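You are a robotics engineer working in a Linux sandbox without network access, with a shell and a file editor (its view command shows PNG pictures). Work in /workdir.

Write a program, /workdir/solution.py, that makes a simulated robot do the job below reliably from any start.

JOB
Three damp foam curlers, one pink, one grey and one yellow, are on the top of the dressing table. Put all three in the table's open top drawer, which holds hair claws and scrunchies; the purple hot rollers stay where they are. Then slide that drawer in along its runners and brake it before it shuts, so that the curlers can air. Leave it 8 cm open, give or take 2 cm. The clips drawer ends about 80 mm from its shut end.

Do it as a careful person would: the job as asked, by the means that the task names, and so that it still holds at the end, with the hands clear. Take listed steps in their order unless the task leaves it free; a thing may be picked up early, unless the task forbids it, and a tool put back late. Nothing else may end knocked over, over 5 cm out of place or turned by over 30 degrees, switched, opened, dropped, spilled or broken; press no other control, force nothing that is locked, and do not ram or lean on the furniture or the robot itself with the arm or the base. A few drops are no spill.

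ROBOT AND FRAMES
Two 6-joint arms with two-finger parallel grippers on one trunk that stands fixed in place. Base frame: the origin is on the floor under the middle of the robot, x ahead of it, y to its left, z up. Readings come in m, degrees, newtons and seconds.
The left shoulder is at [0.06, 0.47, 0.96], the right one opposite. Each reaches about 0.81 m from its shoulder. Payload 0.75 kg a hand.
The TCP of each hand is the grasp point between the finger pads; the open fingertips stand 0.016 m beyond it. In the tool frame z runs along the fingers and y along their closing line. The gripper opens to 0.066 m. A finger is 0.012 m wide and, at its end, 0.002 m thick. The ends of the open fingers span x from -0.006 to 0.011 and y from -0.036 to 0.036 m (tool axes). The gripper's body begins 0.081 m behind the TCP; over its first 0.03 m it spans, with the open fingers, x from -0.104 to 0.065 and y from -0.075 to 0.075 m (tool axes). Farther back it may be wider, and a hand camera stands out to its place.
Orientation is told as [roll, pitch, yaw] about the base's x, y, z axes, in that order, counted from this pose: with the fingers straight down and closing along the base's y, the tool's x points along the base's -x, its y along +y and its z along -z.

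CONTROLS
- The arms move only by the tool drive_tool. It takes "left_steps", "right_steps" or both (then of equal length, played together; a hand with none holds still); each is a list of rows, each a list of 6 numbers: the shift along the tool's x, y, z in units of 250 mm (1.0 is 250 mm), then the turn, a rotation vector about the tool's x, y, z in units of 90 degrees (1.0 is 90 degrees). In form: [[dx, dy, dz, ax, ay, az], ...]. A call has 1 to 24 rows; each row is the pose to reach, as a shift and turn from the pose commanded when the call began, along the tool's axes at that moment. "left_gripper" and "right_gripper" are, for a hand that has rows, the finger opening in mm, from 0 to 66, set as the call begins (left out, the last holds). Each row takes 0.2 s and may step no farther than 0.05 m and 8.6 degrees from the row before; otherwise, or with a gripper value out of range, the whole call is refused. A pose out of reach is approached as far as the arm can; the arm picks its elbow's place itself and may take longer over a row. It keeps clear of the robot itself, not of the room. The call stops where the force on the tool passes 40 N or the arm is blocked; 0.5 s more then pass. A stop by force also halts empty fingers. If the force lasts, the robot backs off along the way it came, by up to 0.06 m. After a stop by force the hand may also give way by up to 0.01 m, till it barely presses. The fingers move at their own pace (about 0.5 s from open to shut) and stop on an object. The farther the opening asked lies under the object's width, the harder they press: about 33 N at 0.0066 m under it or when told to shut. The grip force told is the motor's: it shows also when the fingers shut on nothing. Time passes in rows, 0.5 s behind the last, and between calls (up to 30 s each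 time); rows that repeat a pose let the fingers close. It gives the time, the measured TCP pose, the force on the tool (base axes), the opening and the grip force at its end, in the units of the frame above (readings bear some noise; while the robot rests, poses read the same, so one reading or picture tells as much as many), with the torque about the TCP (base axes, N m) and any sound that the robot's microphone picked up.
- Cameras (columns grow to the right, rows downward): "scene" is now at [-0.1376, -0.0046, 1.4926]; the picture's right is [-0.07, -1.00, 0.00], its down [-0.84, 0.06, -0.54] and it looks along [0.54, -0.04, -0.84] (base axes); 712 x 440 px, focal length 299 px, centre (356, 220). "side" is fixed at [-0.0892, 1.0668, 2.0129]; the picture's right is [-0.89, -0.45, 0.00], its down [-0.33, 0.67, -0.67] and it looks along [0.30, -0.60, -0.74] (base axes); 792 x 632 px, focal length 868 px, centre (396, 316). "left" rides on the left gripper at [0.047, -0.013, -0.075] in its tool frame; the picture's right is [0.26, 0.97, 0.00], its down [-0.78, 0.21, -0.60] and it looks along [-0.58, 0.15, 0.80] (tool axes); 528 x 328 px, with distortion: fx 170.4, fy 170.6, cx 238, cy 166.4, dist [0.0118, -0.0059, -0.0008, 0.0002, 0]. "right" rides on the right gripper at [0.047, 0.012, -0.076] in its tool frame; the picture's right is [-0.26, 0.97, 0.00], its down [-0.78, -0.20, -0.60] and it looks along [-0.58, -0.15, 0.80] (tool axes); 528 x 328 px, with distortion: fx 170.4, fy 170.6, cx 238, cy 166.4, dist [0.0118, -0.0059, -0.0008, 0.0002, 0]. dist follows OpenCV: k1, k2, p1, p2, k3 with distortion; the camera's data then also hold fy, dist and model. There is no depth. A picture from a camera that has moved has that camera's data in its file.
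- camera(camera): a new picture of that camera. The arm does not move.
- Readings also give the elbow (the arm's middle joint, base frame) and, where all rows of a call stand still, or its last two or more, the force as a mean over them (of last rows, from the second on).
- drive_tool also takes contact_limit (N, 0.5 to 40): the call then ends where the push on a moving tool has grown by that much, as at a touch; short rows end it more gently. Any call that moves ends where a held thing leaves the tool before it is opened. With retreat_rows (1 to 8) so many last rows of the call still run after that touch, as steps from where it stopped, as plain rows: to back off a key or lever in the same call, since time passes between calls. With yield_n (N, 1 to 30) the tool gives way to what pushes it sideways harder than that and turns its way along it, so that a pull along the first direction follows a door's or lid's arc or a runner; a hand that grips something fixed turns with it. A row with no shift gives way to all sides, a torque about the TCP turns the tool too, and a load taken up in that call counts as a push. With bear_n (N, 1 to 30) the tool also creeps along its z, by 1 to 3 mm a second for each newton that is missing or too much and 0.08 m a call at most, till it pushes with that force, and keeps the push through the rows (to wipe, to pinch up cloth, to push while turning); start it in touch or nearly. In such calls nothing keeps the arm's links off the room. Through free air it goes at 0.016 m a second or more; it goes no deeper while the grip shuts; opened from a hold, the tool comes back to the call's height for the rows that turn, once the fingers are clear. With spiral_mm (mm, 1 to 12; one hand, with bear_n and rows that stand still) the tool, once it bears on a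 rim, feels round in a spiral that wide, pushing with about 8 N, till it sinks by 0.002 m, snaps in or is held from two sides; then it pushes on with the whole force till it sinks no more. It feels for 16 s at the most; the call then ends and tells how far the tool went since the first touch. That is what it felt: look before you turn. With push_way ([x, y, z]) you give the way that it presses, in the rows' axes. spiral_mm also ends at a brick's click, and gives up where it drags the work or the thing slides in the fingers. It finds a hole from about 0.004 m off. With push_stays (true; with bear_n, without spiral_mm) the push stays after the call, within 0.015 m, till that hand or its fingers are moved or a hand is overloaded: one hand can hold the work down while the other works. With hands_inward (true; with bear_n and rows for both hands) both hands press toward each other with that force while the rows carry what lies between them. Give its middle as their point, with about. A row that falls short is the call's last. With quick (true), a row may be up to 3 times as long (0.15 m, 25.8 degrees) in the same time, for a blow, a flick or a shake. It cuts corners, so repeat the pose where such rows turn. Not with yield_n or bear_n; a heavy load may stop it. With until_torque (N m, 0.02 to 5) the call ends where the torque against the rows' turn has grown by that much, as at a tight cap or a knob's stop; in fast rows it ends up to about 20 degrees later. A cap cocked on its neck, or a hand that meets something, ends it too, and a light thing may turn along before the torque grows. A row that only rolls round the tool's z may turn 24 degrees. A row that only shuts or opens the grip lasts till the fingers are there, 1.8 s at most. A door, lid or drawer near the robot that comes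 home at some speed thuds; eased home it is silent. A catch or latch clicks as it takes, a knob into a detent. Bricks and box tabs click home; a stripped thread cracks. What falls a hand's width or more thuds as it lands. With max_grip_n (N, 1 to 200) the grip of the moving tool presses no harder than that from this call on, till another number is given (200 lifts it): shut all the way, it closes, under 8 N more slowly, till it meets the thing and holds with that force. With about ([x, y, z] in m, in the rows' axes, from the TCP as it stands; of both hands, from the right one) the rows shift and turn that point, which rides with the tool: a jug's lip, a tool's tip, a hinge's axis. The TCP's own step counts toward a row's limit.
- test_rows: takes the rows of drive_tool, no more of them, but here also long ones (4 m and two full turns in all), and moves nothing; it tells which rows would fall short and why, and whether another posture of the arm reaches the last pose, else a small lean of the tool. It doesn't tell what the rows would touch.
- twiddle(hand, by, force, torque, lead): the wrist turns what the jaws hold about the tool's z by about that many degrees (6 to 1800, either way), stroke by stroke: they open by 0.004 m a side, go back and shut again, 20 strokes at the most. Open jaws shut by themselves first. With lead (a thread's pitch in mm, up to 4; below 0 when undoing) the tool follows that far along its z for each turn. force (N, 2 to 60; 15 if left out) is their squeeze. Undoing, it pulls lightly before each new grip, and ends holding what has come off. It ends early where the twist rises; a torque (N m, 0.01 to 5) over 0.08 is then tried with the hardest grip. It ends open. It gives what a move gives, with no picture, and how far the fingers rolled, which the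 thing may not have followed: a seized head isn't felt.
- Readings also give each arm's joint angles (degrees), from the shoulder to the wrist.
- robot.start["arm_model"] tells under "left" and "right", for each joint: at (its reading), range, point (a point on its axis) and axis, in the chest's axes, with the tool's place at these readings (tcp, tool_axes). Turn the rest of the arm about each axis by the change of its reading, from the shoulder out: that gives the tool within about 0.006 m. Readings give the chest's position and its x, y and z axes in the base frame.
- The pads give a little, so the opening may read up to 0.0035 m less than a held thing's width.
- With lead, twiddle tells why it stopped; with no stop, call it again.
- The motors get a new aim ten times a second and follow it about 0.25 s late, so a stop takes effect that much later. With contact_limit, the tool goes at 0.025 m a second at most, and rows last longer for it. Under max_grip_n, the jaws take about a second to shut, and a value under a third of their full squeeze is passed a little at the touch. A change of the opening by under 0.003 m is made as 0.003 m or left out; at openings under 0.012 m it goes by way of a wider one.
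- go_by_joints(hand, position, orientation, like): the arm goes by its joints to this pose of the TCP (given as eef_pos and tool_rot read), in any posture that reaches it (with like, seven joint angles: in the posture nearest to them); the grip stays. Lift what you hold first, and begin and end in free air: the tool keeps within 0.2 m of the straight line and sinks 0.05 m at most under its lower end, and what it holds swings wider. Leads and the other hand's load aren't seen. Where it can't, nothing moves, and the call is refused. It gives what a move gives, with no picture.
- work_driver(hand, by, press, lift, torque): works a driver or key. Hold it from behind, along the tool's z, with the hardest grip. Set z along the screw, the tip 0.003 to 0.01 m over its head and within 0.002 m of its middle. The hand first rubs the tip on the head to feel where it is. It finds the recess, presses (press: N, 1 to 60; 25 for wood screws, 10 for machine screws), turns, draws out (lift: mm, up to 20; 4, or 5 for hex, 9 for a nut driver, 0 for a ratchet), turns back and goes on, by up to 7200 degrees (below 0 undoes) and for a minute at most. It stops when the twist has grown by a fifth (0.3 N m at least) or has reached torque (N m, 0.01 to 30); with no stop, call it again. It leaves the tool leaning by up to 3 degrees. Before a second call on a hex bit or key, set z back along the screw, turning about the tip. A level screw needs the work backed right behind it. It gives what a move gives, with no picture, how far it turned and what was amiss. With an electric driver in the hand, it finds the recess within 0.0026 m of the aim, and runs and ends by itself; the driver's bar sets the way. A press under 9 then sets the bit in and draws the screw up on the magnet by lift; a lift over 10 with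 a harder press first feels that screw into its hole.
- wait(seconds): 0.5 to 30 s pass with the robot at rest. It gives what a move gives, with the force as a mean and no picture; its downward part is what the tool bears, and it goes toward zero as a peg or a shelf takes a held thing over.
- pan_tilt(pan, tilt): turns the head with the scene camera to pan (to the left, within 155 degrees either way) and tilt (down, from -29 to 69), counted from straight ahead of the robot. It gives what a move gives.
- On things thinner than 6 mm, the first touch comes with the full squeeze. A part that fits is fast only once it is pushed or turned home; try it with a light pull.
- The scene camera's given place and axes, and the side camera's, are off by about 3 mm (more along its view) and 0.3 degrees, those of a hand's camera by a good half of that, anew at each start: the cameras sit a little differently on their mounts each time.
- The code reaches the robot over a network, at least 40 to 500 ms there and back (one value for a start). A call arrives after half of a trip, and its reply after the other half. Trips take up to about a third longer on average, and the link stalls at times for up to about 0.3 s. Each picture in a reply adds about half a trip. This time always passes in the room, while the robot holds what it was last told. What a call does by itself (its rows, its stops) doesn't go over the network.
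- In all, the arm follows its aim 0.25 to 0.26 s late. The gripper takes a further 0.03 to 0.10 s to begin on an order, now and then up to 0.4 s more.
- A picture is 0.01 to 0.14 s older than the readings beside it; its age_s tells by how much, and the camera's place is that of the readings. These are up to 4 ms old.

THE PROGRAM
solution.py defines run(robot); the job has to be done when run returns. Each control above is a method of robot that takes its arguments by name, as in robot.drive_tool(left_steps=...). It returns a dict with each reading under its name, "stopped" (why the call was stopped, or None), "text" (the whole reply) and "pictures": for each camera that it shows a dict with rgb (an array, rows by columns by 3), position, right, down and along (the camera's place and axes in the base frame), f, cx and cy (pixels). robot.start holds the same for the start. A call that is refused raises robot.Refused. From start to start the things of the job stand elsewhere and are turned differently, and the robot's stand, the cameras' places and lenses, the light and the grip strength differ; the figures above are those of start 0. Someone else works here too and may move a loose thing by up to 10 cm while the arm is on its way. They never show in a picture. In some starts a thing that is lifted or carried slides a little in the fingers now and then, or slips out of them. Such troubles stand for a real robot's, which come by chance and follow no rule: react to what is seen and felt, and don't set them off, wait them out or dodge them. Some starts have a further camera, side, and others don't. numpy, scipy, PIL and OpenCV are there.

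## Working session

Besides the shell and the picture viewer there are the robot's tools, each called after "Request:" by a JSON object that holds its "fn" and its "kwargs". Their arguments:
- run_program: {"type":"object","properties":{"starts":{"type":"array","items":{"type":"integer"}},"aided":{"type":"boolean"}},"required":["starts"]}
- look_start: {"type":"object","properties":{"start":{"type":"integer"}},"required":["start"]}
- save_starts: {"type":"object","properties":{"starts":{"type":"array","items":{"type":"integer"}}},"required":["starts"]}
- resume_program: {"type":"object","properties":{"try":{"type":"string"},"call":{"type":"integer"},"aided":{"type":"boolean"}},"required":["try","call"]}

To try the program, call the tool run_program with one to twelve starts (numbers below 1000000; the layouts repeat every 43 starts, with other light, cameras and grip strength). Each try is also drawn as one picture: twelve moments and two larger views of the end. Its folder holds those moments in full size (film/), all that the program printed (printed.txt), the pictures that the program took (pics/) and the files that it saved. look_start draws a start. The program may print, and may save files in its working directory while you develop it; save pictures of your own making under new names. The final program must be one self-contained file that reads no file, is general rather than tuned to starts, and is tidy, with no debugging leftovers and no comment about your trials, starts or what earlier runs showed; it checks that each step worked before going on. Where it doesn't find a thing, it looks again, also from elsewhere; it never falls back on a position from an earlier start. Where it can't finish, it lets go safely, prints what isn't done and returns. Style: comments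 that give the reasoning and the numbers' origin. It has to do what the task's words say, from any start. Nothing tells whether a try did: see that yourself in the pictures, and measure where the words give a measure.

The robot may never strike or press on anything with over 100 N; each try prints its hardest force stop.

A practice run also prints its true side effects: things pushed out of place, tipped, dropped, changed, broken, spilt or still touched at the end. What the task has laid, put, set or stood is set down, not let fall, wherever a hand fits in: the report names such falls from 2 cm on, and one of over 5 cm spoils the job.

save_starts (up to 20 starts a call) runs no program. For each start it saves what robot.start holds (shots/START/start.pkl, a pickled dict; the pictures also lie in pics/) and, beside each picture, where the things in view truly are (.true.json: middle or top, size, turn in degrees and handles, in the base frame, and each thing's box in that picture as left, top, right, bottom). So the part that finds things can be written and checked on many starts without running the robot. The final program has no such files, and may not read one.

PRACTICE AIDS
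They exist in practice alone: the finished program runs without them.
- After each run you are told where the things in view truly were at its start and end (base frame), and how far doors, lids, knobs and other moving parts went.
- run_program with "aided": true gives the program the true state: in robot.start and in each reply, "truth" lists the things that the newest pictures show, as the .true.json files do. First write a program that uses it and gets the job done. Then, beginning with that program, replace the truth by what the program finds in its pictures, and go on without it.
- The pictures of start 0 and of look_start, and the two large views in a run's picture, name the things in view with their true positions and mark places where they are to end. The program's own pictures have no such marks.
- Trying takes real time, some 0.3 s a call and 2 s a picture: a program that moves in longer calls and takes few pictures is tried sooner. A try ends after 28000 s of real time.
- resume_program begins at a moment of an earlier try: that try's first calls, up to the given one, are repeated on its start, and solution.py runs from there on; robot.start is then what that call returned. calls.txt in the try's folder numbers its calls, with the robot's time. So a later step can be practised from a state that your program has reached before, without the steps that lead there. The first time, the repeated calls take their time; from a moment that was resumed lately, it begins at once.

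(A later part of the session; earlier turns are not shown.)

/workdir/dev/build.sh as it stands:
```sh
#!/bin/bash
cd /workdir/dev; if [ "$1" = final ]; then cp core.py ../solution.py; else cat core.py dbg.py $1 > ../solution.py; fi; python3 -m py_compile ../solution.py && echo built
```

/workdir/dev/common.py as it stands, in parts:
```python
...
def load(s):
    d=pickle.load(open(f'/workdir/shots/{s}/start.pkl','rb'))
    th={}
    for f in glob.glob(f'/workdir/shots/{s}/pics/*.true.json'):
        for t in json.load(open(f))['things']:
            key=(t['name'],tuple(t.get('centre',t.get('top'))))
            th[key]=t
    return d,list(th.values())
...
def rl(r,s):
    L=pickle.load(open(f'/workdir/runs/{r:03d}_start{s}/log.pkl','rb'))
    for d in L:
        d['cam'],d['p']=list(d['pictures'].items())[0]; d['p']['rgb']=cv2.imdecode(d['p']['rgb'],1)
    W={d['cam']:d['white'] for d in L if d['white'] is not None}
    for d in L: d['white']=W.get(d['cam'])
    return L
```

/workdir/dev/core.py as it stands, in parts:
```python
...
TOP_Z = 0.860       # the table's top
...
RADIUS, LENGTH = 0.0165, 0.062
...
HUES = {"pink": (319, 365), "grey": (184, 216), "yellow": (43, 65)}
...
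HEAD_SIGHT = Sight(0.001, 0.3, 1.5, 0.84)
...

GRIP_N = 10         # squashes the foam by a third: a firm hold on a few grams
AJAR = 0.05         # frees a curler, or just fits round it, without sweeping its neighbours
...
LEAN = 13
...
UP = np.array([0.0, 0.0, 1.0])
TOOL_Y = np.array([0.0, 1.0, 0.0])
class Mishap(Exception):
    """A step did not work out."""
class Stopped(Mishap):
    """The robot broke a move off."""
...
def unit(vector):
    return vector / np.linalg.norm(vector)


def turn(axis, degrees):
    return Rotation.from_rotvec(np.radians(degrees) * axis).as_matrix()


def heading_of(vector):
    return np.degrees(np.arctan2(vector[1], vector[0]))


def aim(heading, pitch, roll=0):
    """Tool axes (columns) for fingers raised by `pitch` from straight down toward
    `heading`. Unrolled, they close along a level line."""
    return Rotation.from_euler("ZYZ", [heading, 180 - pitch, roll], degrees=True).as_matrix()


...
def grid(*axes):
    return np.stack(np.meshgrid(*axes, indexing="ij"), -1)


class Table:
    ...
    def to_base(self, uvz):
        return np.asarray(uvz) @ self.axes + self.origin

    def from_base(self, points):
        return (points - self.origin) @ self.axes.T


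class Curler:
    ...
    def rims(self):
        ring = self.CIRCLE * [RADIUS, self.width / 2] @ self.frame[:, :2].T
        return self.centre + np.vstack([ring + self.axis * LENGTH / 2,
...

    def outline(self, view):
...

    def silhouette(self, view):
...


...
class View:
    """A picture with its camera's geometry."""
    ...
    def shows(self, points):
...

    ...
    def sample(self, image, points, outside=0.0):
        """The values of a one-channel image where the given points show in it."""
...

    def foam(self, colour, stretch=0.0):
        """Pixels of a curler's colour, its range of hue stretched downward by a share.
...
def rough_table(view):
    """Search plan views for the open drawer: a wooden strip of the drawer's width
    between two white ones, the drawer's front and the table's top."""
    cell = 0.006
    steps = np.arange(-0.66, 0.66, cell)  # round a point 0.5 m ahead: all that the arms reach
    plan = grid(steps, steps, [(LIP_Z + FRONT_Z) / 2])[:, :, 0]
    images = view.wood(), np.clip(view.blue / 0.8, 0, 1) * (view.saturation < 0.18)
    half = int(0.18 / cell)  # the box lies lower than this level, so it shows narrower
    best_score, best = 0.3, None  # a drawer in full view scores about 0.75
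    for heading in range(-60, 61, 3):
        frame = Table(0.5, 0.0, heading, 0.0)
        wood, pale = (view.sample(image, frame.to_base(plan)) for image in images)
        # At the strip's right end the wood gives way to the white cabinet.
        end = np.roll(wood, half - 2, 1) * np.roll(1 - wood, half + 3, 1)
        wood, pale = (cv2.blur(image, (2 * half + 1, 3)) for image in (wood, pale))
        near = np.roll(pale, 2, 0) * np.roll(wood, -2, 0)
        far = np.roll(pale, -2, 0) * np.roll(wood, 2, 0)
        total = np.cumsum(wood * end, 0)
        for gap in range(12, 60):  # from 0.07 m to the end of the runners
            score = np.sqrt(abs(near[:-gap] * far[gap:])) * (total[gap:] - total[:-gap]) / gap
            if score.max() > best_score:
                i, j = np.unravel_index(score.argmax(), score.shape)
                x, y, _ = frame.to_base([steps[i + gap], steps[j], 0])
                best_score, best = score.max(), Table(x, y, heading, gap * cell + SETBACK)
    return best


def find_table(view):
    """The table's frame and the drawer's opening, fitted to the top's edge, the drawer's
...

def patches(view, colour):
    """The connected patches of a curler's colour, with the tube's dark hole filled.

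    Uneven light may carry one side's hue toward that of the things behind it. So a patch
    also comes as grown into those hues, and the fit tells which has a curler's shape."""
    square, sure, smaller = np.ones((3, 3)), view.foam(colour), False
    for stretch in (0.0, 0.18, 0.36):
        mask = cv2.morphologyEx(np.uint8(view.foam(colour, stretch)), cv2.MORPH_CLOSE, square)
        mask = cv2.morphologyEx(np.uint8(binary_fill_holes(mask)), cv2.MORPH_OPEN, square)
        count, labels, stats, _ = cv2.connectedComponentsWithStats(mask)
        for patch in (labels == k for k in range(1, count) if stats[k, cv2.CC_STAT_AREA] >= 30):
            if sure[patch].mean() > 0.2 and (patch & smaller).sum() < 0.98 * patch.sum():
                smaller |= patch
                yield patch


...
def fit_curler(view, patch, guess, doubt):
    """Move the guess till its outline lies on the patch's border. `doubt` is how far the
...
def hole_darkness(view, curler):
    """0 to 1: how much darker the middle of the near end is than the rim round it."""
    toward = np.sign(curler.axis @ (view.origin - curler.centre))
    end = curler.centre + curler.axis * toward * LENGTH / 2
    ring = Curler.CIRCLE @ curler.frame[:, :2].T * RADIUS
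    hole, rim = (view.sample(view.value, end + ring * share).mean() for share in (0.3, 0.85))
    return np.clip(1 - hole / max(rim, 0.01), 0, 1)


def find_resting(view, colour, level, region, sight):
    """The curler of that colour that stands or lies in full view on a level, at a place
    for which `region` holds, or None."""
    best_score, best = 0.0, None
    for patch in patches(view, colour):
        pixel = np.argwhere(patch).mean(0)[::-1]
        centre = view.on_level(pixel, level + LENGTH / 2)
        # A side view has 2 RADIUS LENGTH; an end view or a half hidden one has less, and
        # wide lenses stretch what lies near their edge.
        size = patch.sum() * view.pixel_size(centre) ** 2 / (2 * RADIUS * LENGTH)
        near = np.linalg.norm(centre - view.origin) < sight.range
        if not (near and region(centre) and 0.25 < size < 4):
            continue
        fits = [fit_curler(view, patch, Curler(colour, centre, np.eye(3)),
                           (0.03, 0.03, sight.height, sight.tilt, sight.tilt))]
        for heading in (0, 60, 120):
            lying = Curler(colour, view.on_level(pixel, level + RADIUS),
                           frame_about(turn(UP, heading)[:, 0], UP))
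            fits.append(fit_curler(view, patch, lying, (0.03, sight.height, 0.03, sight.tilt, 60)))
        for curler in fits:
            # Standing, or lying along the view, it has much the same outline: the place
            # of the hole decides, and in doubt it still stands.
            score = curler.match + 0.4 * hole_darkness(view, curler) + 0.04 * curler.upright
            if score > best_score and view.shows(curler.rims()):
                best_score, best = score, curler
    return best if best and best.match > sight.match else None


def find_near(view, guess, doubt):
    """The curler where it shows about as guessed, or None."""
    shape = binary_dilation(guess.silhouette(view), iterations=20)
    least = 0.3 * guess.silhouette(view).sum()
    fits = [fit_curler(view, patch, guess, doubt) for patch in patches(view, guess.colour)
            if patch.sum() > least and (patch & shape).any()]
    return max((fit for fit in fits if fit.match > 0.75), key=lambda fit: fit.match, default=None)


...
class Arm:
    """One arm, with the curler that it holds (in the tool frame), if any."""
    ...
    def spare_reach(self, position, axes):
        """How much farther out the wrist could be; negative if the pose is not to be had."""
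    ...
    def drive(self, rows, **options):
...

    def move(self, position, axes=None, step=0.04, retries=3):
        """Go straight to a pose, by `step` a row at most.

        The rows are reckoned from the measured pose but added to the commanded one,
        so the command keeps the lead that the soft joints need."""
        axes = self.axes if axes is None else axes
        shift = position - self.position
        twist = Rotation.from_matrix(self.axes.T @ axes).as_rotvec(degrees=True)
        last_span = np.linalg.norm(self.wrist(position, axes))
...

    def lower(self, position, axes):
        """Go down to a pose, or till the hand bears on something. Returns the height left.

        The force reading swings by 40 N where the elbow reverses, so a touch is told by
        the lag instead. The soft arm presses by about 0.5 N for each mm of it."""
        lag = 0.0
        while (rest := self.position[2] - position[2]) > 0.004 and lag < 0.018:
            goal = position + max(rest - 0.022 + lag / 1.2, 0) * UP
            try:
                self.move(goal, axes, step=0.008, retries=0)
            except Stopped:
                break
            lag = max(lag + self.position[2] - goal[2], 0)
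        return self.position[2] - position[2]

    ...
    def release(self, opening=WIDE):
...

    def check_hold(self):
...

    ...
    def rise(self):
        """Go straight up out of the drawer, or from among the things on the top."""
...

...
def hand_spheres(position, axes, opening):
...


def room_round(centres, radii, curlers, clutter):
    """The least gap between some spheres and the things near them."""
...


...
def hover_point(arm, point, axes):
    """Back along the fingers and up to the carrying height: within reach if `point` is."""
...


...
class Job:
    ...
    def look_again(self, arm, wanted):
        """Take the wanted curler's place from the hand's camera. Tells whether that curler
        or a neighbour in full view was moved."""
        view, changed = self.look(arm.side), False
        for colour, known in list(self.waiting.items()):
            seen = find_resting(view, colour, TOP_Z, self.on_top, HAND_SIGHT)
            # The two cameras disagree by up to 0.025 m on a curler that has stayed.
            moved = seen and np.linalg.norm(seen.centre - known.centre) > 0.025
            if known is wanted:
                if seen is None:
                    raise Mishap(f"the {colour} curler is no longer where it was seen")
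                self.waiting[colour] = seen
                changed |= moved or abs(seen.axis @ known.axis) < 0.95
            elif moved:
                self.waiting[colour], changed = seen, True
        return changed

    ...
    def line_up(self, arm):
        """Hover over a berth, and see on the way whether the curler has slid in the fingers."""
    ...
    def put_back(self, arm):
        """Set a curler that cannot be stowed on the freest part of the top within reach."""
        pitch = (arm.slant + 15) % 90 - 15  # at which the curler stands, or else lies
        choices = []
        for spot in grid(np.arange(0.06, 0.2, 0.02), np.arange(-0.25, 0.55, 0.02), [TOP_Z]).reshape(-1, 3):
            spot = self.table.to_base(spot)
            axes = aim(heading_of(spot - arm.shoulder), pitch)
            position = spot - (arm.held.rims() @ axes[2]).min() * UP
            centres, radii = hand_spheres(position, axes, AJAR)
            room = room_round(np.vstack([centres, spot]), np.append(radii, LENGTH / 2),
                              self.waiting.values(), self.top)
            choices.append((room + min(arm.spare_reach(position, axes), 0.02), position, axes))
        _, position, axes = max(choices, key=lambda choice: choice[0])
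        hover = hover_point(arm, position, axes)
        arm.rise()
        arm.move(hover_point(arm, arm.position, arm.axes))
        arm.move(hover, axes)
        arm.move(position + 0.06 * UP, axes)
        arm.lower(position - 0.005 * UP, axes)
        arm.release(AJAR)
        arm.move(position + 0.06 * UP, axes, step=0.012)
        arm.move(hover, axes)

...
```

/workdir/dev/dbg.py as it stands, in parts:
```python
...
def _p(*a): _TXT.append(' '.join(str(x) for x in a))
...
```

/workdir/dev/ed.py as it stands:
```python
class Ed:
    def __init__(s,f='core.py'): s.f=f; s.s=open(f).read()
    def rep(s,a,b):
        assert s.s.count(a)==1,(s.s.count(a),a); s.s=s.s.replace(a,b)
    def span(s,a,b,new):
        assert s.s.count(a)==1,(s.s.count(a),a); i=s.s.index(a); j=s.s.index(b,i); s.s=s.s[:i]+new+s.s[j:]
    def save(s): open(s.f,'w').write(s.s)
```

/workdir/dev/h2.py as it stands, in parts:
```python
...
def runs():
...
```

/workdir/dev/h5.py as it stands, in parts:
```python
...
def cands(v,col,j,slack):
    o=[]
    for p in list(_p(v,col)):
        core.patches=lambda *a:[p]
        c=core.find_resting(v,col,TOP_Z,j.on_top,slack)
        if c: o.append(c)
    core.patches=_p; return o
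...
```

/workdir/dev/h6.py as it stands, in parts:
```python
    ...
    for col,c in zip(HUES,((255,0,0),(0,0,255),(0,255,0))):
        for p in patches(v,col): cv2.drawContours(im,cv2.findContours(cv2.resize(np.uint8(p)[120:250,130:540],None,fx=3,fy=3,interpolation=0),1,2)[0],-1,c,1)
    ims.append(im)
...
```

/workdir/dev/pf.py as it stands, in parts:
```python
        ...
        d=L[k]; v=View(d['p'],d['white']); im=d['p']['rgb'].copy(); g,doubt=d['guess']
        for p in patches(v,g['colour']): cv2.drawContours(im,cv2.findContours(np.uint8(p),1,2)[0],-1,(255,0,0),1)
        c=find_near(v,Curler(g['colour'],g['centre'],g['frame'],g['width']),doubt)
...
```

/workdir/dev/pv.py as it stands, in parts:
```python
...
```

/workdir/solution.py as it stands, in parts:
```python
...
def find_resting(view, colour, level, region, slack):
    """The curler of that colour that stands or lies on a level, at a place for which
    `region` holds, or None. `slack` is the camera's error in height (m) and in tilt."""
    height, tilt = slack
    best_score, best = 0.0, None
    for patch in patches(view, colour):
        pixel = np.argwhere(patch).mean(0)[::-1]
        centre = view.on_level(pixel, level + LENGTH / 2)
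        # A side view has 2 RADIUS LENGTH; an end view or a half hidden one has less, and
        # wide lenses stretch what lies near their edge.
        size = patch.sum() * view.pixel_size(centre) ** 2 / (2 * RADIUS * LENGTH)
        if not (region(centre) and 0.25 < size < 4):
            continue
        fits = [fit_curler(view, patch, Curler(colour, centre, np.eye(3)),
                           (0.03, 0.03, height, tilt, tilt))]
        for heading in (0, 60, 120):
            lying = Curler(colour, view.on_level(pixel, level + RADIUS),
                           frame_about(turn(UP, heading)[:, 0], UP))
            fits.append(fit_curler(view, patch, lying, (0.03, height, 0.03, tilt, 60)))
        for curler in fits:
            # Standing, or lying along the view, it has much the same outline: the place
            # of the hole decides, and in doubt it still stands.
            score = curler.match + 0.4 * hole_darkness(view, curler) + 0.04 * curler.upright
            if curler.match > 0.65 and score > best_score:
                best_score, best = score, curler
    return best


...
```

```bash
cd /workdir/dev && python3 pv.py 9:1:26 9:14:26 9:19:26 9:39:26,14 14:11:6 14:23:16 12:7:27 12:31:1 && python3 - <<'E'
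from common import *; from core import *
for r,s,k in((9,39,14),(12,31,1),(12,31,8),(16,77,13),(16,77,12),(16,77,56)):
    d=rl(r,s)[k]; v=View(d['p'],d['white']); sure=v.foam('pink')
    for p in patches(v,'pink'):
        if p.sum()>100: print(r,s,k,np.argwhere(p).mean(0).round()[::-1],p.sum(),round(sure[p].mean(),2),np.median((v.hue[p]+180)%360+180).round(),np.median(v.saturation[p]).round(2),np.median(v.value[p]).round(2))
E
```

```text
9 39 14 [248. 116.] 203 0.99 362.0 0.56 0.67
9 39 14 [328. 130.] 146 0.96 324.0 0.24 0.53
9 39 14 [358. 141.] 150 0.95 326.0 0.24 0.43
9 39 14 [383. 147.] 111 0.81 322.0 0.24 0.44
9 39 14 [336. 126.] 751 0.26 313.0 0.22 0.62
9 39 14 [381. 146.] 1425 0.26 314.0 0.23 0.56
9 39 14 [337. 130.] 983 0.2 311.0 0.21 0.64
9 39 14 [379. 147.] 1754 0.22 313.0 0.22 0.58
12 31 1 [18.  7.] 237 0.97 349.0 0.37 0.7
12 31 1 [564.   9.] 105 1.0 358.0 0.49 0.61
12 31 1 [299. 191.] 222 1.0 335.0 0.26 0.84
12 31 1 [549. 208.] 685 1.0 339.0 0.28 0.89
12 31 1 [147. 195.] 232 0.3 313.0 0.21 0.48
12 31 8 [509.  55.] 1189 1.0 359.0 0.66 0.54
12 31 8 [56. 55.] 835 1.0 349.0 0.17 0.91
12 31 8 [240.  80.] 2559 0.99 340.0 0.3 0.49
16 77 13 [243.  65.] 2335 0.99 335.0 0.28 0.54
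16 77 13 [157.  68.] 564 0.99 345.0 0.16 0.99
16 77 13 [176. 148.] 102 1.0 358.0 0.26 0.83
16 77 13 [117. 323.] 146 0.93 355.0 0.25 0.67
16 77 13 [240.  62.] 2872 0.82 332.0 0.27 0.58
16 77 12 [33.  3.] 210 0.95 353.0 0.36 0.65
16 77 12 [480.   5.] 101 0.95 358.0 0.6 0.69
16 77 12 [498.   5.] 124 0.98 344.0 0.3 0.8
16 77 12 [587.   7.] 177 0.97 355.0 0.39 0.67
16 77 12 [324. 202.] 258 0.98 325.0 0.24 0.88
16 77 12 [568. 218.] 815 0.99 333.0 0.26 0.91
16 77 12 [33.  3.] 215 0.93 353.0 0.36 0.64
16 77 56 [20. 29.] 2204 1.0 325.0 0.26 0.29
16 77 56 [177.  45.] 1468 0.93 323.0 0.24 0.31
16 77 56 [ 95. 109.] 176 1.0 362.0 0.52 0.41
16 77 56 [159.  40.] 3192 0.47 319.0 0.24 0.3
16 77 56 [ 95. 109.] 186 0.96 361.0 0.5 0.4
16 77 56 [20. 30.] 2302 0.96 325.0 0.26 0.29
16 77 56 [148.  42.] 5518 0.27 316.0 0.23 0.3
```

View /workdir/dev/v/a.png

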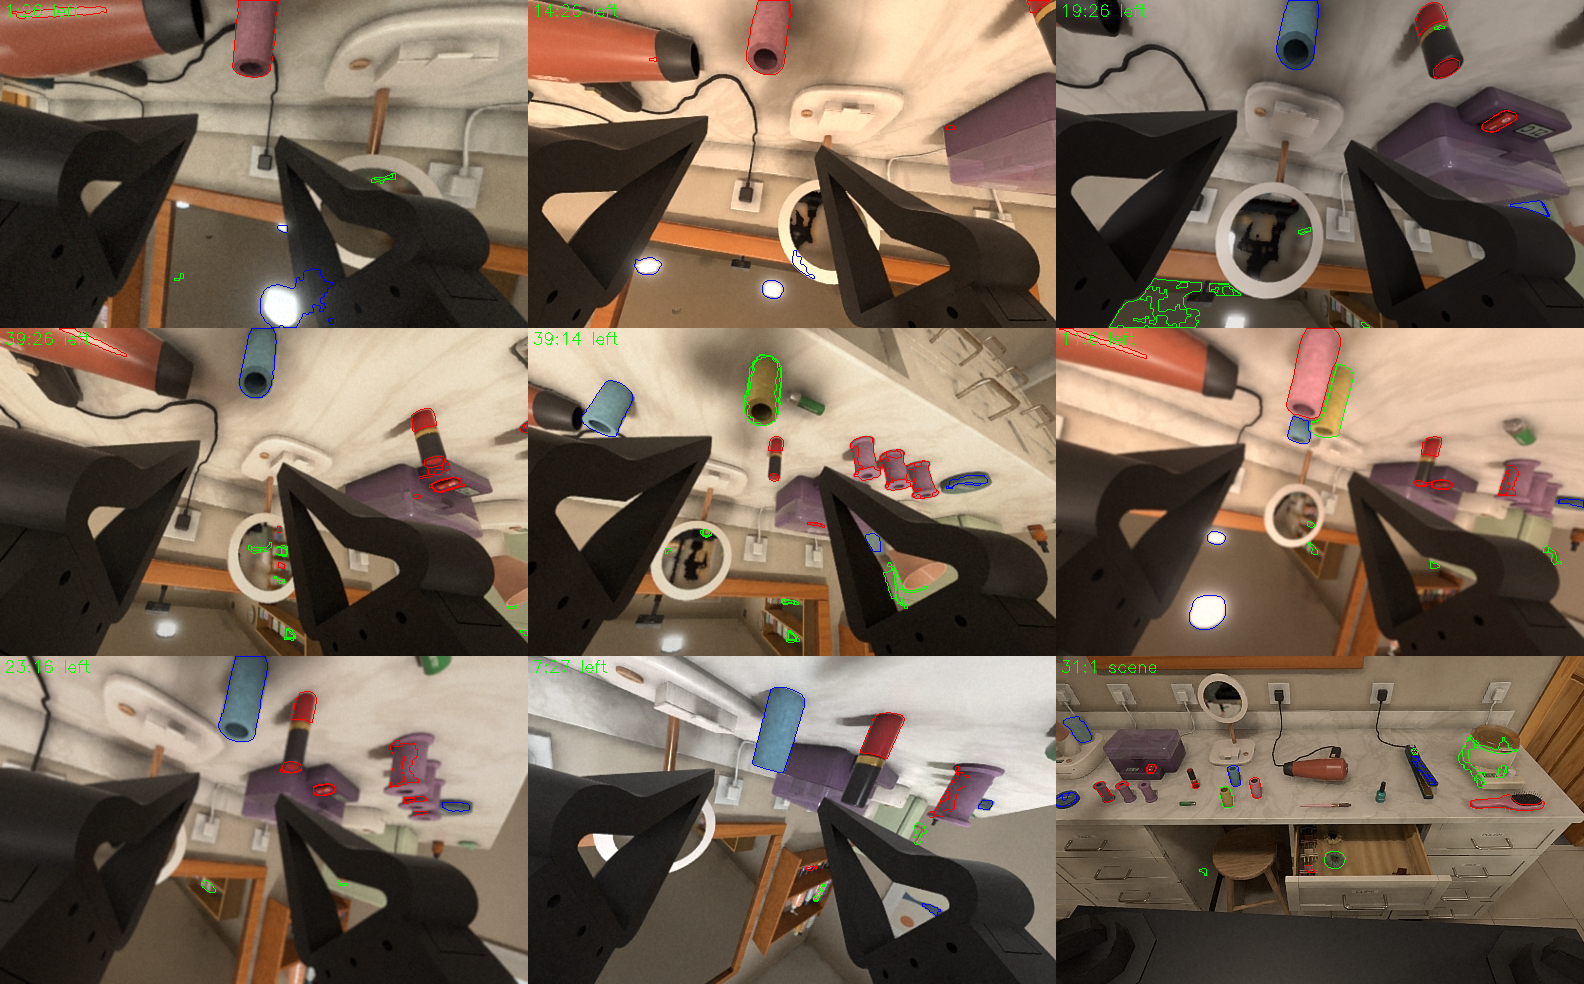

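```bash
cd /workdir/dev && python3 - <<'E'
from ed import Ed
e=Ed()
e.rep('''def patches(view, colour):
    """The connected patches of a curler's colour, with the tube's dark hole filled.

    Uneven light may carry one side's hue toward that of the things behind it. So a patch
    also comes as grown into those hues, and the fit tells which has a curler's shape."""''',
'''def patches(view, colour, purity):
    """The connected patches of a curler's colour, with the tube's dark hole filled.

    Uneven light may carry one side's hue toward that of other things. So a patch also
    comes as grown into those hues, while a share of `purity` is of the proper colour.
    The fit then tells which has a curler's shape."""''')
e.rep('sure[patch].mean() > 0.2 and','sure[patch].mean() > purity and')
e.rep('''stands or lies in full view on a level, at a place
    for which `region` holds, or None."""''','''stands or lies on a level, at a place for which
    `region` holds, or None."""''')
e.rep('''    for patch in patches(view, colour):
''','''    for patch in patches(view, colour, purity=0.55):  # a shaded hot roller is up to half pink
''')
e.rep('''            if score > best_score and view.shows(curler.rims()):
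''','''            if score > best_score and curler.match > sight.match:
''')
e.rep('''    return best if best and best.match > sight.match else None''','''    return best''')
e.rep('''    fits = [fit_curler(view, patch, guess, doubt) for patch in patches(view, guess.colour)
''','''    fits = [fit_curler(view, patch, guess, doubt)
            for patch in patches(view, guess.colour, purity=0.2)
''')
e.rep('''    hole, rim = (view.sample(view.value, end + ring * share).mean() for share in (0.3, 0.85))
    return np.clip(1 - hole / max(rim, 0.01), 0, 1)''','''    hole, rim = (view.sample(view.value, end + ring * share).mean() for share in (0.3, 0.85))
    return np.clip(1 - hole / max(rim, 0.01), 0, 1) * view.shows(end + ring)''')
e.rep('''            elif moved:''','''            elif moved and view.shows(seen.rims()):''')
e.save()
E
sed -i 's/patches(v,col)/patches(v,col,.2)/' pv.py h6.py; sed -i "s/patches(v,g\['colour'\])/patches(v,g['colour'],.2)/" pf.py; sed -i 's/_p(v,col)/_p(v,col,.55)/; s/lambda \*a:\[p\]/lambda *a,**k:[p]/' h5.py
python3 h5.py > h5.txt;  awk '!s[$1 $2 $3]++' h5.txt | cut -c1-100 | awk '{ if ($0 !~ / 0\.(0[0-9]|1|11) m /) print }' | grep -v "^ \["; python3 h6.py | grep -v "head\|False"
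cat > h7.py <<'E'
from common import *; from core import *
from h2 import runs
np.set_printoptions(precision=2,suppress=True,linewidth=200)
class R: pass
W={c:[] for c in HUES}
for r,s in runs():
    L=rl(r,s); d=L[1]; v=View(d['p'],d['white']); q=R(); q.start=d; j=Job(q); j.table=find_table(v)
    for col in HUES:
        c=find_resting(v,col,TOP_Z,j.on_top,HEAD_SIGHT)
        if c is None or not c.upright: print(r,s,col,c and 'lying')
        else: m=c.silhouette(v); W[col].append((c.match,v.foam(col)[m].mean(),np.median(v.hue[m])))
for c in W: print(c,np.percentile(W[c],[0,10,50,100],axis=0).T)
E
python3 h7.py
```

```text
FP 0 grey [ 0.18 -0.28  0.89] 0.86 0.0 True
FP 15 pink [0.26 0.75 0.88] 0.92 0.0 False
FP 22 pink [0.27 0.75 0.88] 0.86 0.0 False
pink 40 [[  0.87   0.9    0.94   0.97]
grey 37 [[ 0.84  0.91  0.94  0.98]
yellow 37 [[ 0.85  0.91  0.94  0.99]
9:39:1 scene pink [0.25 0.75 0.88] 0.45 m 0.87 0.0 False
16:69:37 scene yellow [0.07 0.33 0.89] 0.19 m 0.97 0.45 True
16:69:38 left yellow [0.06 0.32 0.89] 0.2 m 0.95 0.67 True
12:7:27 grey True [0.98 0.   0.99]
15:49:27 grey True [0.98 0.21 0.99]
15:51:24 grey True [0.98 0.31 0.99]
15:56:2 yellow True [0.95 0.67 0.93]
152 [[0.95 0.96 0.96 0.97]
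 [0.   0.39 0.47 0.63]
 [0.74 0.9  0.95 0.99]]
Still running in the background as job /tmp/bash_jobs.1000/a294a555fea6 (pid 4925).
```

```bash
tail -n 16 /tmp/bash_jobs.1000/a294a555fea6/stdout; cd /workdir/dev; python3 - <<'E'
from common import *; from core import *
np.set_printoptions(precision=1,suppress=True,linewidth=200)
R=pickle.load(open('h3.pkl','rb')); C={}; D=[]
for r,s,k,cam,col,tag,((a,_),(b,_)) in R:
    if 'line' in tag and b and b['match']>.87:
        if (r,s) not in C: C={(r,s):pickle.load(open(f'/workdir/runs/{r:03d}_start{s}/log.pkl','rb'))}
        g=C[r,s][k]['guess'][0]; d=(b['centre']-g['centre'])@g['frame']*1000; an=np.degrees(np.arccos(min(1,g['frame'][:,2]@b['frame'][:,2])))
        D.append((*d,an))
        if abs(d).max()>6 or an>7: print(r,s,k,cam,col,d,round(an))
print(len(D),np.percentile(D,[5,50,95],axis=0))
E
```

```text
15:51:24 grey True [0.98 0.31 0.99]
15:56:2 yellow True [0.95 0.67 0.93]
152 [[0.95 0.96 0.96 0.97]
 [0.   0.39 0.47 0.63]
 [0.74 0.9  0.95 0.99]]
12 10 grey lying
12 15 yellow None
pink [[  0.86   0.91   0.94   0.98]
 [  0.85   0.91   0.95   0.99]
 [326.18 330.4  334.61 337.37]]
grey [[  0.9    0.92   0.94   0.98]
 [  0.87   0.91   0.99   1.  ]
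 [200.61 200.92 201.62 202.76]]
yellow [[ 0.86  0.91  0.94  0.97]
 [ 0.97  0.98  0.99  1.  ]
 [48.53 50.1  51.05 53.04]]
9 14 23 right grey [ 3.2 -0.  -8.5] 1
9 39 6 left pink [2.1 1.5 0.7] 9
12 15 11 right pink [ 2.6  1.1 -0.7] 9
12 31 6 left yellow [ 1.7 -3.5  3.8] 9
12 31 28 right grey [ 2.3 -0.4  2.2] 8
14 23 13 left yellow [ 4.9 -1.5 -4.8] 7
14 33 22 left yellow [ 2.2  0.5 -0.3] 10
15 45 10 left yellow [ 2.7 -2.8 -1.3] 10
15 51 22 right pink [ 6.4 -0.6 -0.5] 10
16 45 7 left yellow [ 3.2 -3.3 -2.4] 9
16 63 28 right pink [ 2.  -1.2 12.6] 4
16 69 22 right grey [-6.1  0.7  2.3] 3
16 69 65 right yellow [  7.    0.2 -11.6] 1
103 [[-3.1 -2.  -3.   0.7]
 [-0.1 -0.2  0.4  2.6]
 [ 4.9  1.9  4.1  8.9]]
```

```bash
cd /workdir/dev; python3 - <<'E'
from common import *; from core import *
ims=[]
for r,s,k in((12,10,1),(12,15,1)):
    d=rl(r,s)[k]; v=View(d['p'],d['white']); sl=np.s_[140:240,200:400]; im=cv2.resize(d['p']['rgb'][sl],None,fx=4,fy=4,interpolation=cv2.INTER_CUBIC)
    for col,c in zip(HUES,((255,0,0),(0,0,255),(0,255,0))):
        for p in patches(v,col,.55): cv2.drawContours(im,cv2.findContours(cv2.resize(np.uint8(p)[sl],None,fx=4,fy=4,interpolation=0),1,2)[0],-1,c,1)
    ims.append(im)
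cv2.imwrite('v/a.png',np.hstack(ims)[...,::-1])
E
grep -A4 "pic 1 " ../runs/012_start1[05]/trace.txt | cut -c1-160
```

```text
../runs/012_start10/trace.txt:  [pic 1 scene] 
../runs/012_start10/trace.txt-     find_table (array([502.6, 235. ]), 38.2, 0.2096) 
../runs/012_start10/trace.txt-     find_resting pink [ 83.4 234.6 890.8] tilt 0 m 0.91 vs true [ 0.1 -0.1 -0.2] tilt 0 
../runs/012_start10/trace.txt-     find_resting grey [227.9 457.  890.9] tilt 0 m 0.76 vs true [ 6.1  5.  -0.1] tilt 0 
../runs/012_start10/trace.txt-     find_resting yellow [107.2 411.  891.1] tilt 0 m 0.86 vs true [-1.3  0.3  0.1] tilt 0 
--
../runs/012_start15/trace.txt:  [pic 1 scene] 
../runs/012_start15/trace.txt-     find_table (array([ 537.4, -136.8]), 4.7, 0.2092) 
../runs/012_start15/trace.txt-     find_resting pink [ 40.9 342.9 890.9] tilt 0 m 0.86 vs true [ 1.3 -2.7 -0.1] tilt 0 
../runs/012_start15/trace.txt-     find_resting grey [237.8 330.6 890.9] tilt 0 m 0.96 vs true [-4.5 -4.  -0.1] tilt 0 
../runs/012_start15/trace.txt-     find_resting yellow [ 98.1 362.3 890.9] tilt 0 m 0.75 vs true [-3.3 -4.7 -0.1] tilt 0 
```

View /workdir/dev/v/a.png

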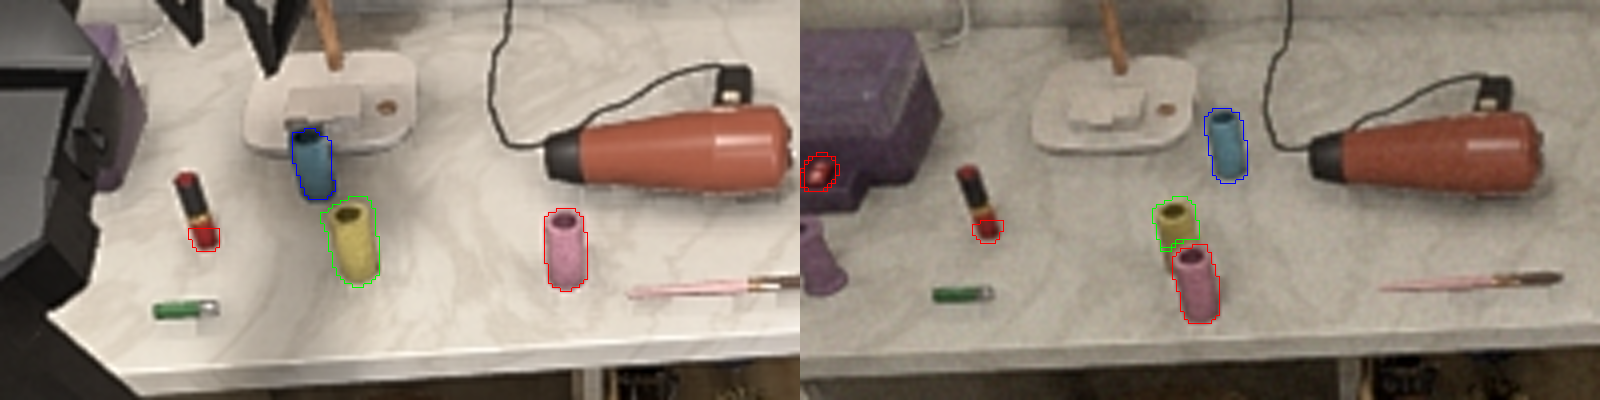

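```bash
cd /workdir/dev && python3 - <<'E'
from ed import Ed
e=Ed()
e.rep('''    best_score, best = 0.0, None
    for patch in patches(view, colour, purity''','''    best_score, best = 0.88, None  # takes a clean outline, or a fair one with the tube's hole
    for patch in patches(view, colour, purity''')
e.span('# How a camera sees a curler','# The arms, from','''# How a camera sees a curler: its errors in height (m) and tilt (degrees), its range (m) and
# the least overlap with a curler's outline. The head camera has 10 pixels across a curler
# and cannot judge height by size. A hand's camera has the arm's stated errors, but is near
# enough to tell a tube from a bottle or a spool-shaped hot roller.
Sight = namedtuple("Sight", "height tilt range match")
HEAD_SIGHT = Sight(0.001, 0.3, 1.5, 0.68)
HAND_SIGHT = Sight(0.007, 4.0, 0.5, 0.9)

''')
e.span('''        for spot in grid(np.arange(0.06, 0.2''','''            axes = aim(heading_of(spot''','''        spots = grid(np.arange(0.06, 0.2, 0.02), np.arange(-0.25, 0.55, 0.02), [TOP_Z])
        for spot in self.table.to_base(spots.reshape(-1, 3)):
''')
e.save()
E
cat > x4.py <<'E'

# experiment: tip the first curler of each colour over at low height, so that it lies; head camera blind to the last one
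_pick = Job.pick; _N = [0]
def _pk(s):
    arm = _pick(s); _N[0] += 1
    if _N[0] in (1, 3):
        p, ax = _S['grip']
        rng = np.random.default_rng(int(abs(p[0]) * 1e4))
        ax2 = turn(UP, rng.uniform(-40, 40)) @ ax @ turn(TOOL_Y, -35)
        arm.move(p + .05 * UP, ax2); arm.move(p + .006 * UP, ax2, step=.01)
        arm.release(); _p('=== DROPPED'); arm.move(p + .12 * UP, ax2)
        raise Mishap('experiment')
    return arm
Job.pick = _pk
_g = Arm.grip
def _grip(s, c): _S['grip'] = s.position, s.axes; _g(s, c)
Arm.grip = _grip
_fr = find_resting
def find_resting(view, colour, level, region, sight):
    if sight is HEAD_SIGHT and len(_S['job'].stowed) == 2: return None
    return _fr(view, colour, level, region, sight)
E
./build.sh x4.py; (timeout 500 python3 h7.py; timeout 400 python3 fake.py | tail -5) 2>&1
```

```text
built
pink [[  0.86   0.91   0.94   0.98]
 [  0.85   0.91   0.95   0.99]
 [326.18 330.4  334.61 337.37]]
grey [[  0.76   0.9    0.94   0.98]
 [  0.76   0.9    0.99   1.  ]
 [200.61 200.92 201.64 202.76]]
yellow [[ 0.79  0.91  0.94  0.97]
 [ 0.56  0.98  0.99  1.  ]
 [48.53 50.02 51.02 53.04]]
Traceback (most recent call last):
  File "/workdir/dev/core.py", line 1133, in stow_curlers
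    self.deliver(self.pick())
    ~~~~~~~~~~~~^^^^^^^^^^^^^
  File "/workdir/dev/core.py", line 1123, in deliver
    arm = self.hand_over(arm, passed.tilt)
  File "/workdir/dev/core.py", line 1006, in hand_over
    self.take_from(giver, taker, tilt)
    ~~~~~~~~~~~~~~^^^^^^^^^^^^^^^^^^^^
  File "/workdir/dev/core.py", line 1029, in take_from
    self.ease_off(giver, taker)
    ~~~~~~~~~~~~~^^^^^^^^^^^^^^
  File "/workdir/dev/core.py", line 1051, in ease_off
    raise Mishap(f"the {taker.side} hand is not on the curler")
core.Mishap: the right hand is not on the curler

During handling of the above exception, another exception occurred:

Traceback (most recent call last):
  File "/workdir/dev/fake.py", line 45, in <module>
    b=dry(s,rng)
  File "/workdir/dev/fake.py", line 35, in dry
    try: j.stow_curlers(); j.slide_drawer()
         ~~~~~~~~~~~~~~^^
  File "/workdir/dev/core.py", line 1136, in stow_curlers
    self.free_hands()
    ~~~~~~~~~~~~~~~^^
  File "/workdir/dev/core.py", line 1116, in free_hands
    self.put_back(arm)
    ~~~~~~~~~~~~~^^^^^
  File "/workdir/dev/core.py", line 1106, in put_back
    arm.lower(position - 0.005 * UP, axes)
    ~~~~~~~~~^^^^^^^^^^^^^^^^^^^^^^^^^^^^^
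  File "/workdir/dev/core.py", line 593, in lower
    self.move(goal, axes, step=0.008, retries=0)
    ~~~~~~~~~^^^^^^^^^^^^^^^^^^^^^^^^^^^^^^^^^^^
  File "/workdir/dev/core.py", line 570, in move
    self.move(position, axes, step)
    ~~~~~~~~~^^^^^^^^^^^^^^^^^^^^^^
  File "/workdir/dev/core.py", line 570, in move
    self.move(position, axes, step)
    ~~~~~~~~~^^^^^^^^^^^^^^^^^^^^^^
  File "/workdir/dev/core.py", line 570, in move
    self.move(position, axes, step)
    ~~~~~~~~~^^^^^^^^^^^^^^^^^^^^^^
  File "/workdir/dev/core.py", line 569, in move
    self.move(*pose_at(0.5), step)
    ~~~~~~~~~^^^^^^^^^^^^^^^^^^^^^
  File "/workdir/dev/core.py", line 573, in move
    stopped = self.drive([
  File "/workdir/dev/core.py", line 545, in drive
    self.readings.update(self.robot.drive_tool(**steps, **options))
                         ~~~~~~~~~~~~~~~~~~~~~^^^^^^^^^^^^^^^^^^^^
  File "/workdir/dev/fake.py", line 15, in drive_tool
    s.Q.append((side,f.f_code.co_name,kin.ik(a.shoulder,P,A)))
                                      ~~~~~~^^^^^^^^^^^^^^^^
  File "/workdir/dev/kin.py", line 10, in ik
    q=Ro.from_matrix(F.T@H).as_euler('XYX',degrees=True)
      ~~~~~~~~~~~~~~^^^^^^^
  File "scipy/spatial/transform/_rotation.pyx", line 1151, in scipy.spatial.transform._rotation.Rotation.from_matrix
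RecursionError: maximum recursion depth exceeded
Trying again: the right hand is not on the curler.
Trying again: the right hand is not on the curler.
Trying again: the right hand is not on the curler.
Trying again: the right hand is not on the curler.
Trying again: the right hand is not on the curler.
```

```bash
cd /workdir/dev && python3 - <<'E'
from ed import Ed
e=Ed()
e.span('''    def move(self, position, axes=None''','''    def lower(self''','''    def rows_toward(self, position, axes, step):
        """One call's rows for a straight move, and whether they go all the way.

        They are reckoned from the measured pose but added to the commanded one, so the
        command keeps the lead that the soft joints need."""
        shift = position - self.position
        twist = Rotation.from_matrix(self.axes.T @ axes).as_rotvec(degrees=True)
        # Easing in and out makes the middle rows 1.3 times as long as the mean. A row may
        # turn 8.6 degrees, and a call takes 24 of them.
        needed = 1.3 * max(np.linalg.norm(shift) / step, np.linalg.norm(twist) / 8.3)
        calls = int(needed / 24) + 1
        time = np.linspace(0, 1, int(needed / calls) + 2)[1:]
        # A turning hand swings the wrist outward: keep the elbow from straightening on the way.
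        longest = np.clip(max(self.span, np.linalg.norm(self.wrist(position, axes))), 0.58, 0.6)
        rows = []
        for share in (time - 0.3 * np.sin(2 * np.pi * time) / (2 * np.pi)) / calls:
            turned = self.axes @ Rotation.from_rotvec(share * twist, degrees=True).as_matrix()
            wrist = self.wrist(self.position + share * shift, turned)
            way = share * shift - unit(wrist) * max(np.linalg.norm(wrist) - longest, 0)
            rows.append([*way @ self.axes / 0.25, *share * twist / 90])
        return rows, calls == 1

    def move(self, position, axes=None, step=BRISK, insist=True):
        """Go straight to a pose, by `step` a row at most."""
        axes = self.axes if axes is None else axes
        last_span = np.linalg.norm(self.wrist(position, axes))
        for _ in range(5):
            rows, arrives = self.rows_toward(position, axes, step)
            stopped = self.drive(rows)
            self.check_hold()
            if stopped:
                # As a nearly straight arm draws in, its friction alone can read as 40 N. It
                # is past that once the wrist is within 0.57 m, and sooner at a brisk pace.
                if not (insist and "force" in stopped and self.span > max(0.57, last_span - 0.005)):
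                    raise Stopped(f"the {self.side} arm was {stopped}")
                step = BRISK
            elif arrives:
                return
        raise Stopped(f"the {self.side} arm does not get where it is sent")

''')
e.rep('step=0.008, retries=0)','step=0.008, insist=False)')
e.rep('''GRIP_N = 10 ''','''BRISK = 0.04        # a row's length in free air; the robot allows 0.05 m
GRIP_N = 10 ''')
e.span('''        pitch = (arm.slant + 15) % 90 - 15''','''        hover = hover_point(arm, position, axes)
        arm.rise()''','''        pitch = (arm.slant + 15) % 90 - 15  # at which the curler stands, or else lies
        spots = grid(np.arange(0.04, 0.2, 0.02), np.arange(-0.25, 0.55, 0.02), [TOP_Z])
        choices = []
        for spot, lean in product(self.table.to_base(spots.reshape(-1, 3)), (0, LEAN)):
            axes = aim(heading_of(spot - arm.shoulder), pitch + lean)
            position = spot - (arm.held.rims() @ axes[2]).min() * UP
            if arm.spare_reach(position, axes) > 0.005:
                centres, radii = hand_spheres(position, axes, AJAR)
                room = room_round(np.vstack([centres, spot]), np.append(radii, LENGTH / 2),
                                  self.waiting.values(), self.top)
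                from_edge = self.table.from_base(spot)[0] - LENGTH / 2
                choices.append((min(room, from_edge) - 1e-3 * lean, position, axes))
        if not choices:
            raise Mishap(f"the {arm.side} hand finds no place to set its curler down")
        _, position, axes = max(choices, key=lambda choice: choice[0])
''')
e.save()
E
cat fake.py
```

```text
# kinematic dry run of the whole job on all layouts
from common import *
import core,sys,kin
from core import *
np.set_printoptions(precision=0,suppress=True,linewidth=200)
class Fake:
    class Refused(Exception): pass
    def __init__(s,d): s.start=d; s.r=dict(d); s.Q=[]
    def drive_tool(s,**k):
        side='left' if 'left_steps' in k else 'right'; a=Arm(s,s.r,side); p,R=a.position,a.axes
        f=sys._getframe(1)
        while f.f_code.co_name in('drive','move','rise','lower'): f=f.f_back
        for row in np.array(k[side+'_steps']):
            P=p+R@row[:3]*.25; A=R@Rotation.from_rotvec(row[3:]*90,degrees=True).as_matrix()
            s.Q.append((side,f.f_code.co_name,kin.ik(a.shoulder,P,A)))
        s.r[side+'_eef_pos']=P; s.r[side+'_tool_rot']=Rotation.from_matrix(A@aim(0,0).T).as_euler('xyz',degrees=True)
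        if side+'_gripper' in k: s.r[side+'_opening']=max(k[side+'_gripper']/1000,.02)
        s.r['stopped']=None; return s.r
def dry(s,lying=None):
    d,th=load(s); rb=Fake(d); j=Job(rb)
    v=View(d['pictures']['scene']); t=find_table(v)
    if t is None: return None
    w=v.marble_white(t)
    if w is not None: v.balance(w)
    C={c:Curler(c,np.array(x['centre']),np.eye(3)) for c,x in zip(HUES,[x for x in th if x['name']=='foam curler'])}
    if lying is not None:
        for c in C.values(): c.centre[2]=TOP_Z+RADIUS; c.frame=frame_about(turn(UP,lying.uniform(0,180))[:,0],UP)
    j.table=t; j.top=Clutter(v,np.zeros(v.hue.shape,bool),TOP_Z); j.floor=drawer_clutter(v,t)
    def survey():
        for a in j.arms: a.park()
        j.waiting={c:k for c,k in C.items() if c not in j.stowed}
    j.survey=survey; j.look=lambda c:None
    core.find_resting=lambda v,c,*a:C[c]; core.find_near=lambda v,g,d:g
    j.measure_opening=lambda:True
    try: j.stow_curlers(); j.slide_drawer()
    except Mishap as m: print(s,m,[(round(np.linalg.norm(c.centre[:2]-[.06,.47]),2),round((heading_of(c.axis)-heading_of(c.centre-SHOULDER['left']))%180)) for c in j.waiting.values()])
    bad={}
    for side,w,q in rb.Q:
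        for n,x,lim in (('span',q[6],593),('flex',-abs(q[4]),-10),('q4',abs(q[3]),150),('q6',abs(q[5]),160),('q2',q[1],68),('q5',q[4],123)):
            if x>lim: bad[side[0],w,n]=max(bad.get((side[0],w,n),-99),int(x))
    return bad
if __name__=='__main__':
    rng=np.random.default_rng(int(sys.argv[1])) if sys.argv[1:] else None
    for s in starts():
        b=dry(s,rng)
        if b or b is None: print(s,b and {':'.join(k):v for k,v in b.items()})
```

```bash
cd /workdir/dev && python3 - <<'E'
from ed import Ed
e=Ed('fake.py')
e.rep("    j.measure_opening=lambda:True\n","""    j.measure_opening=lambda:True; j.ease_off=lambda *a:None
    if os.environ.get('PB'):
        st=j.stow; n=[0]
        def stow(a):
            n[0]+=1
            if n[0] in(1,3): j.line_up(a); j.put_back(a)
            else: st(a)
        j.stow=stow
""")
e.save()
E
./build.sh x4.py; (timeout 280 python3 fake.py | tail -8 & PB=1 timeout 400 python3 fake.py | tail -20; wait) 2>&1
```

```text
built
15 {'r:put_back:span': 598}
16 {'r:put_back:span': 598}
17 {'r:put_back:span': 599}
18 {'l:put_back:span': 596, 'r:put_back:span': 596}
19 {'r:put_back:span': 599}
20 {'l:put_back:span': 595, 'r:put_back:span': 599}
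21 {'l:put_back:span': 600}
22 {'r:put_back:span': 599}
23 {'l:put_back:span': 600, 'r:put_back:span': 599}
24 {'l:put_back:span': 598}
25 {'r:put_back:span': 599}
26 {'r:put_back:span': 599}
28 {'r:put_back:span': 599}
29 {'r:put_back:span': 599}
30 {'l:put_back:span': 600}
31 {'r:put_back:span': 597}
34 {'r:put_back:span': 599}
35 {'l:put_back:span': 600, 'r:put_back:span': 599}
37 {'r:put_back:span': 599}
39 {'l:put_back:span': 598}
```

```bash
cd /workdir/dev && python3 - <<'E'
from ed import Ed
e=Ed()
e.rep("            if arm.spare_reach(position, axes) > 0.005:\n                centres","            if min(arm.spare_reach(position + up * UP, axes) for up in (0, 0.06)) > 0.005:\n                centres")
e.save()
E
./build.sh x4.py; (timeout 400 python3 fake.py 5| tail -8 > /tmp/a.txt & PB=1 timeout 400 python3 fake.py | tail -20; wait; echo; cat /tmp/a.txt) 2>&1
```

```text
built
```

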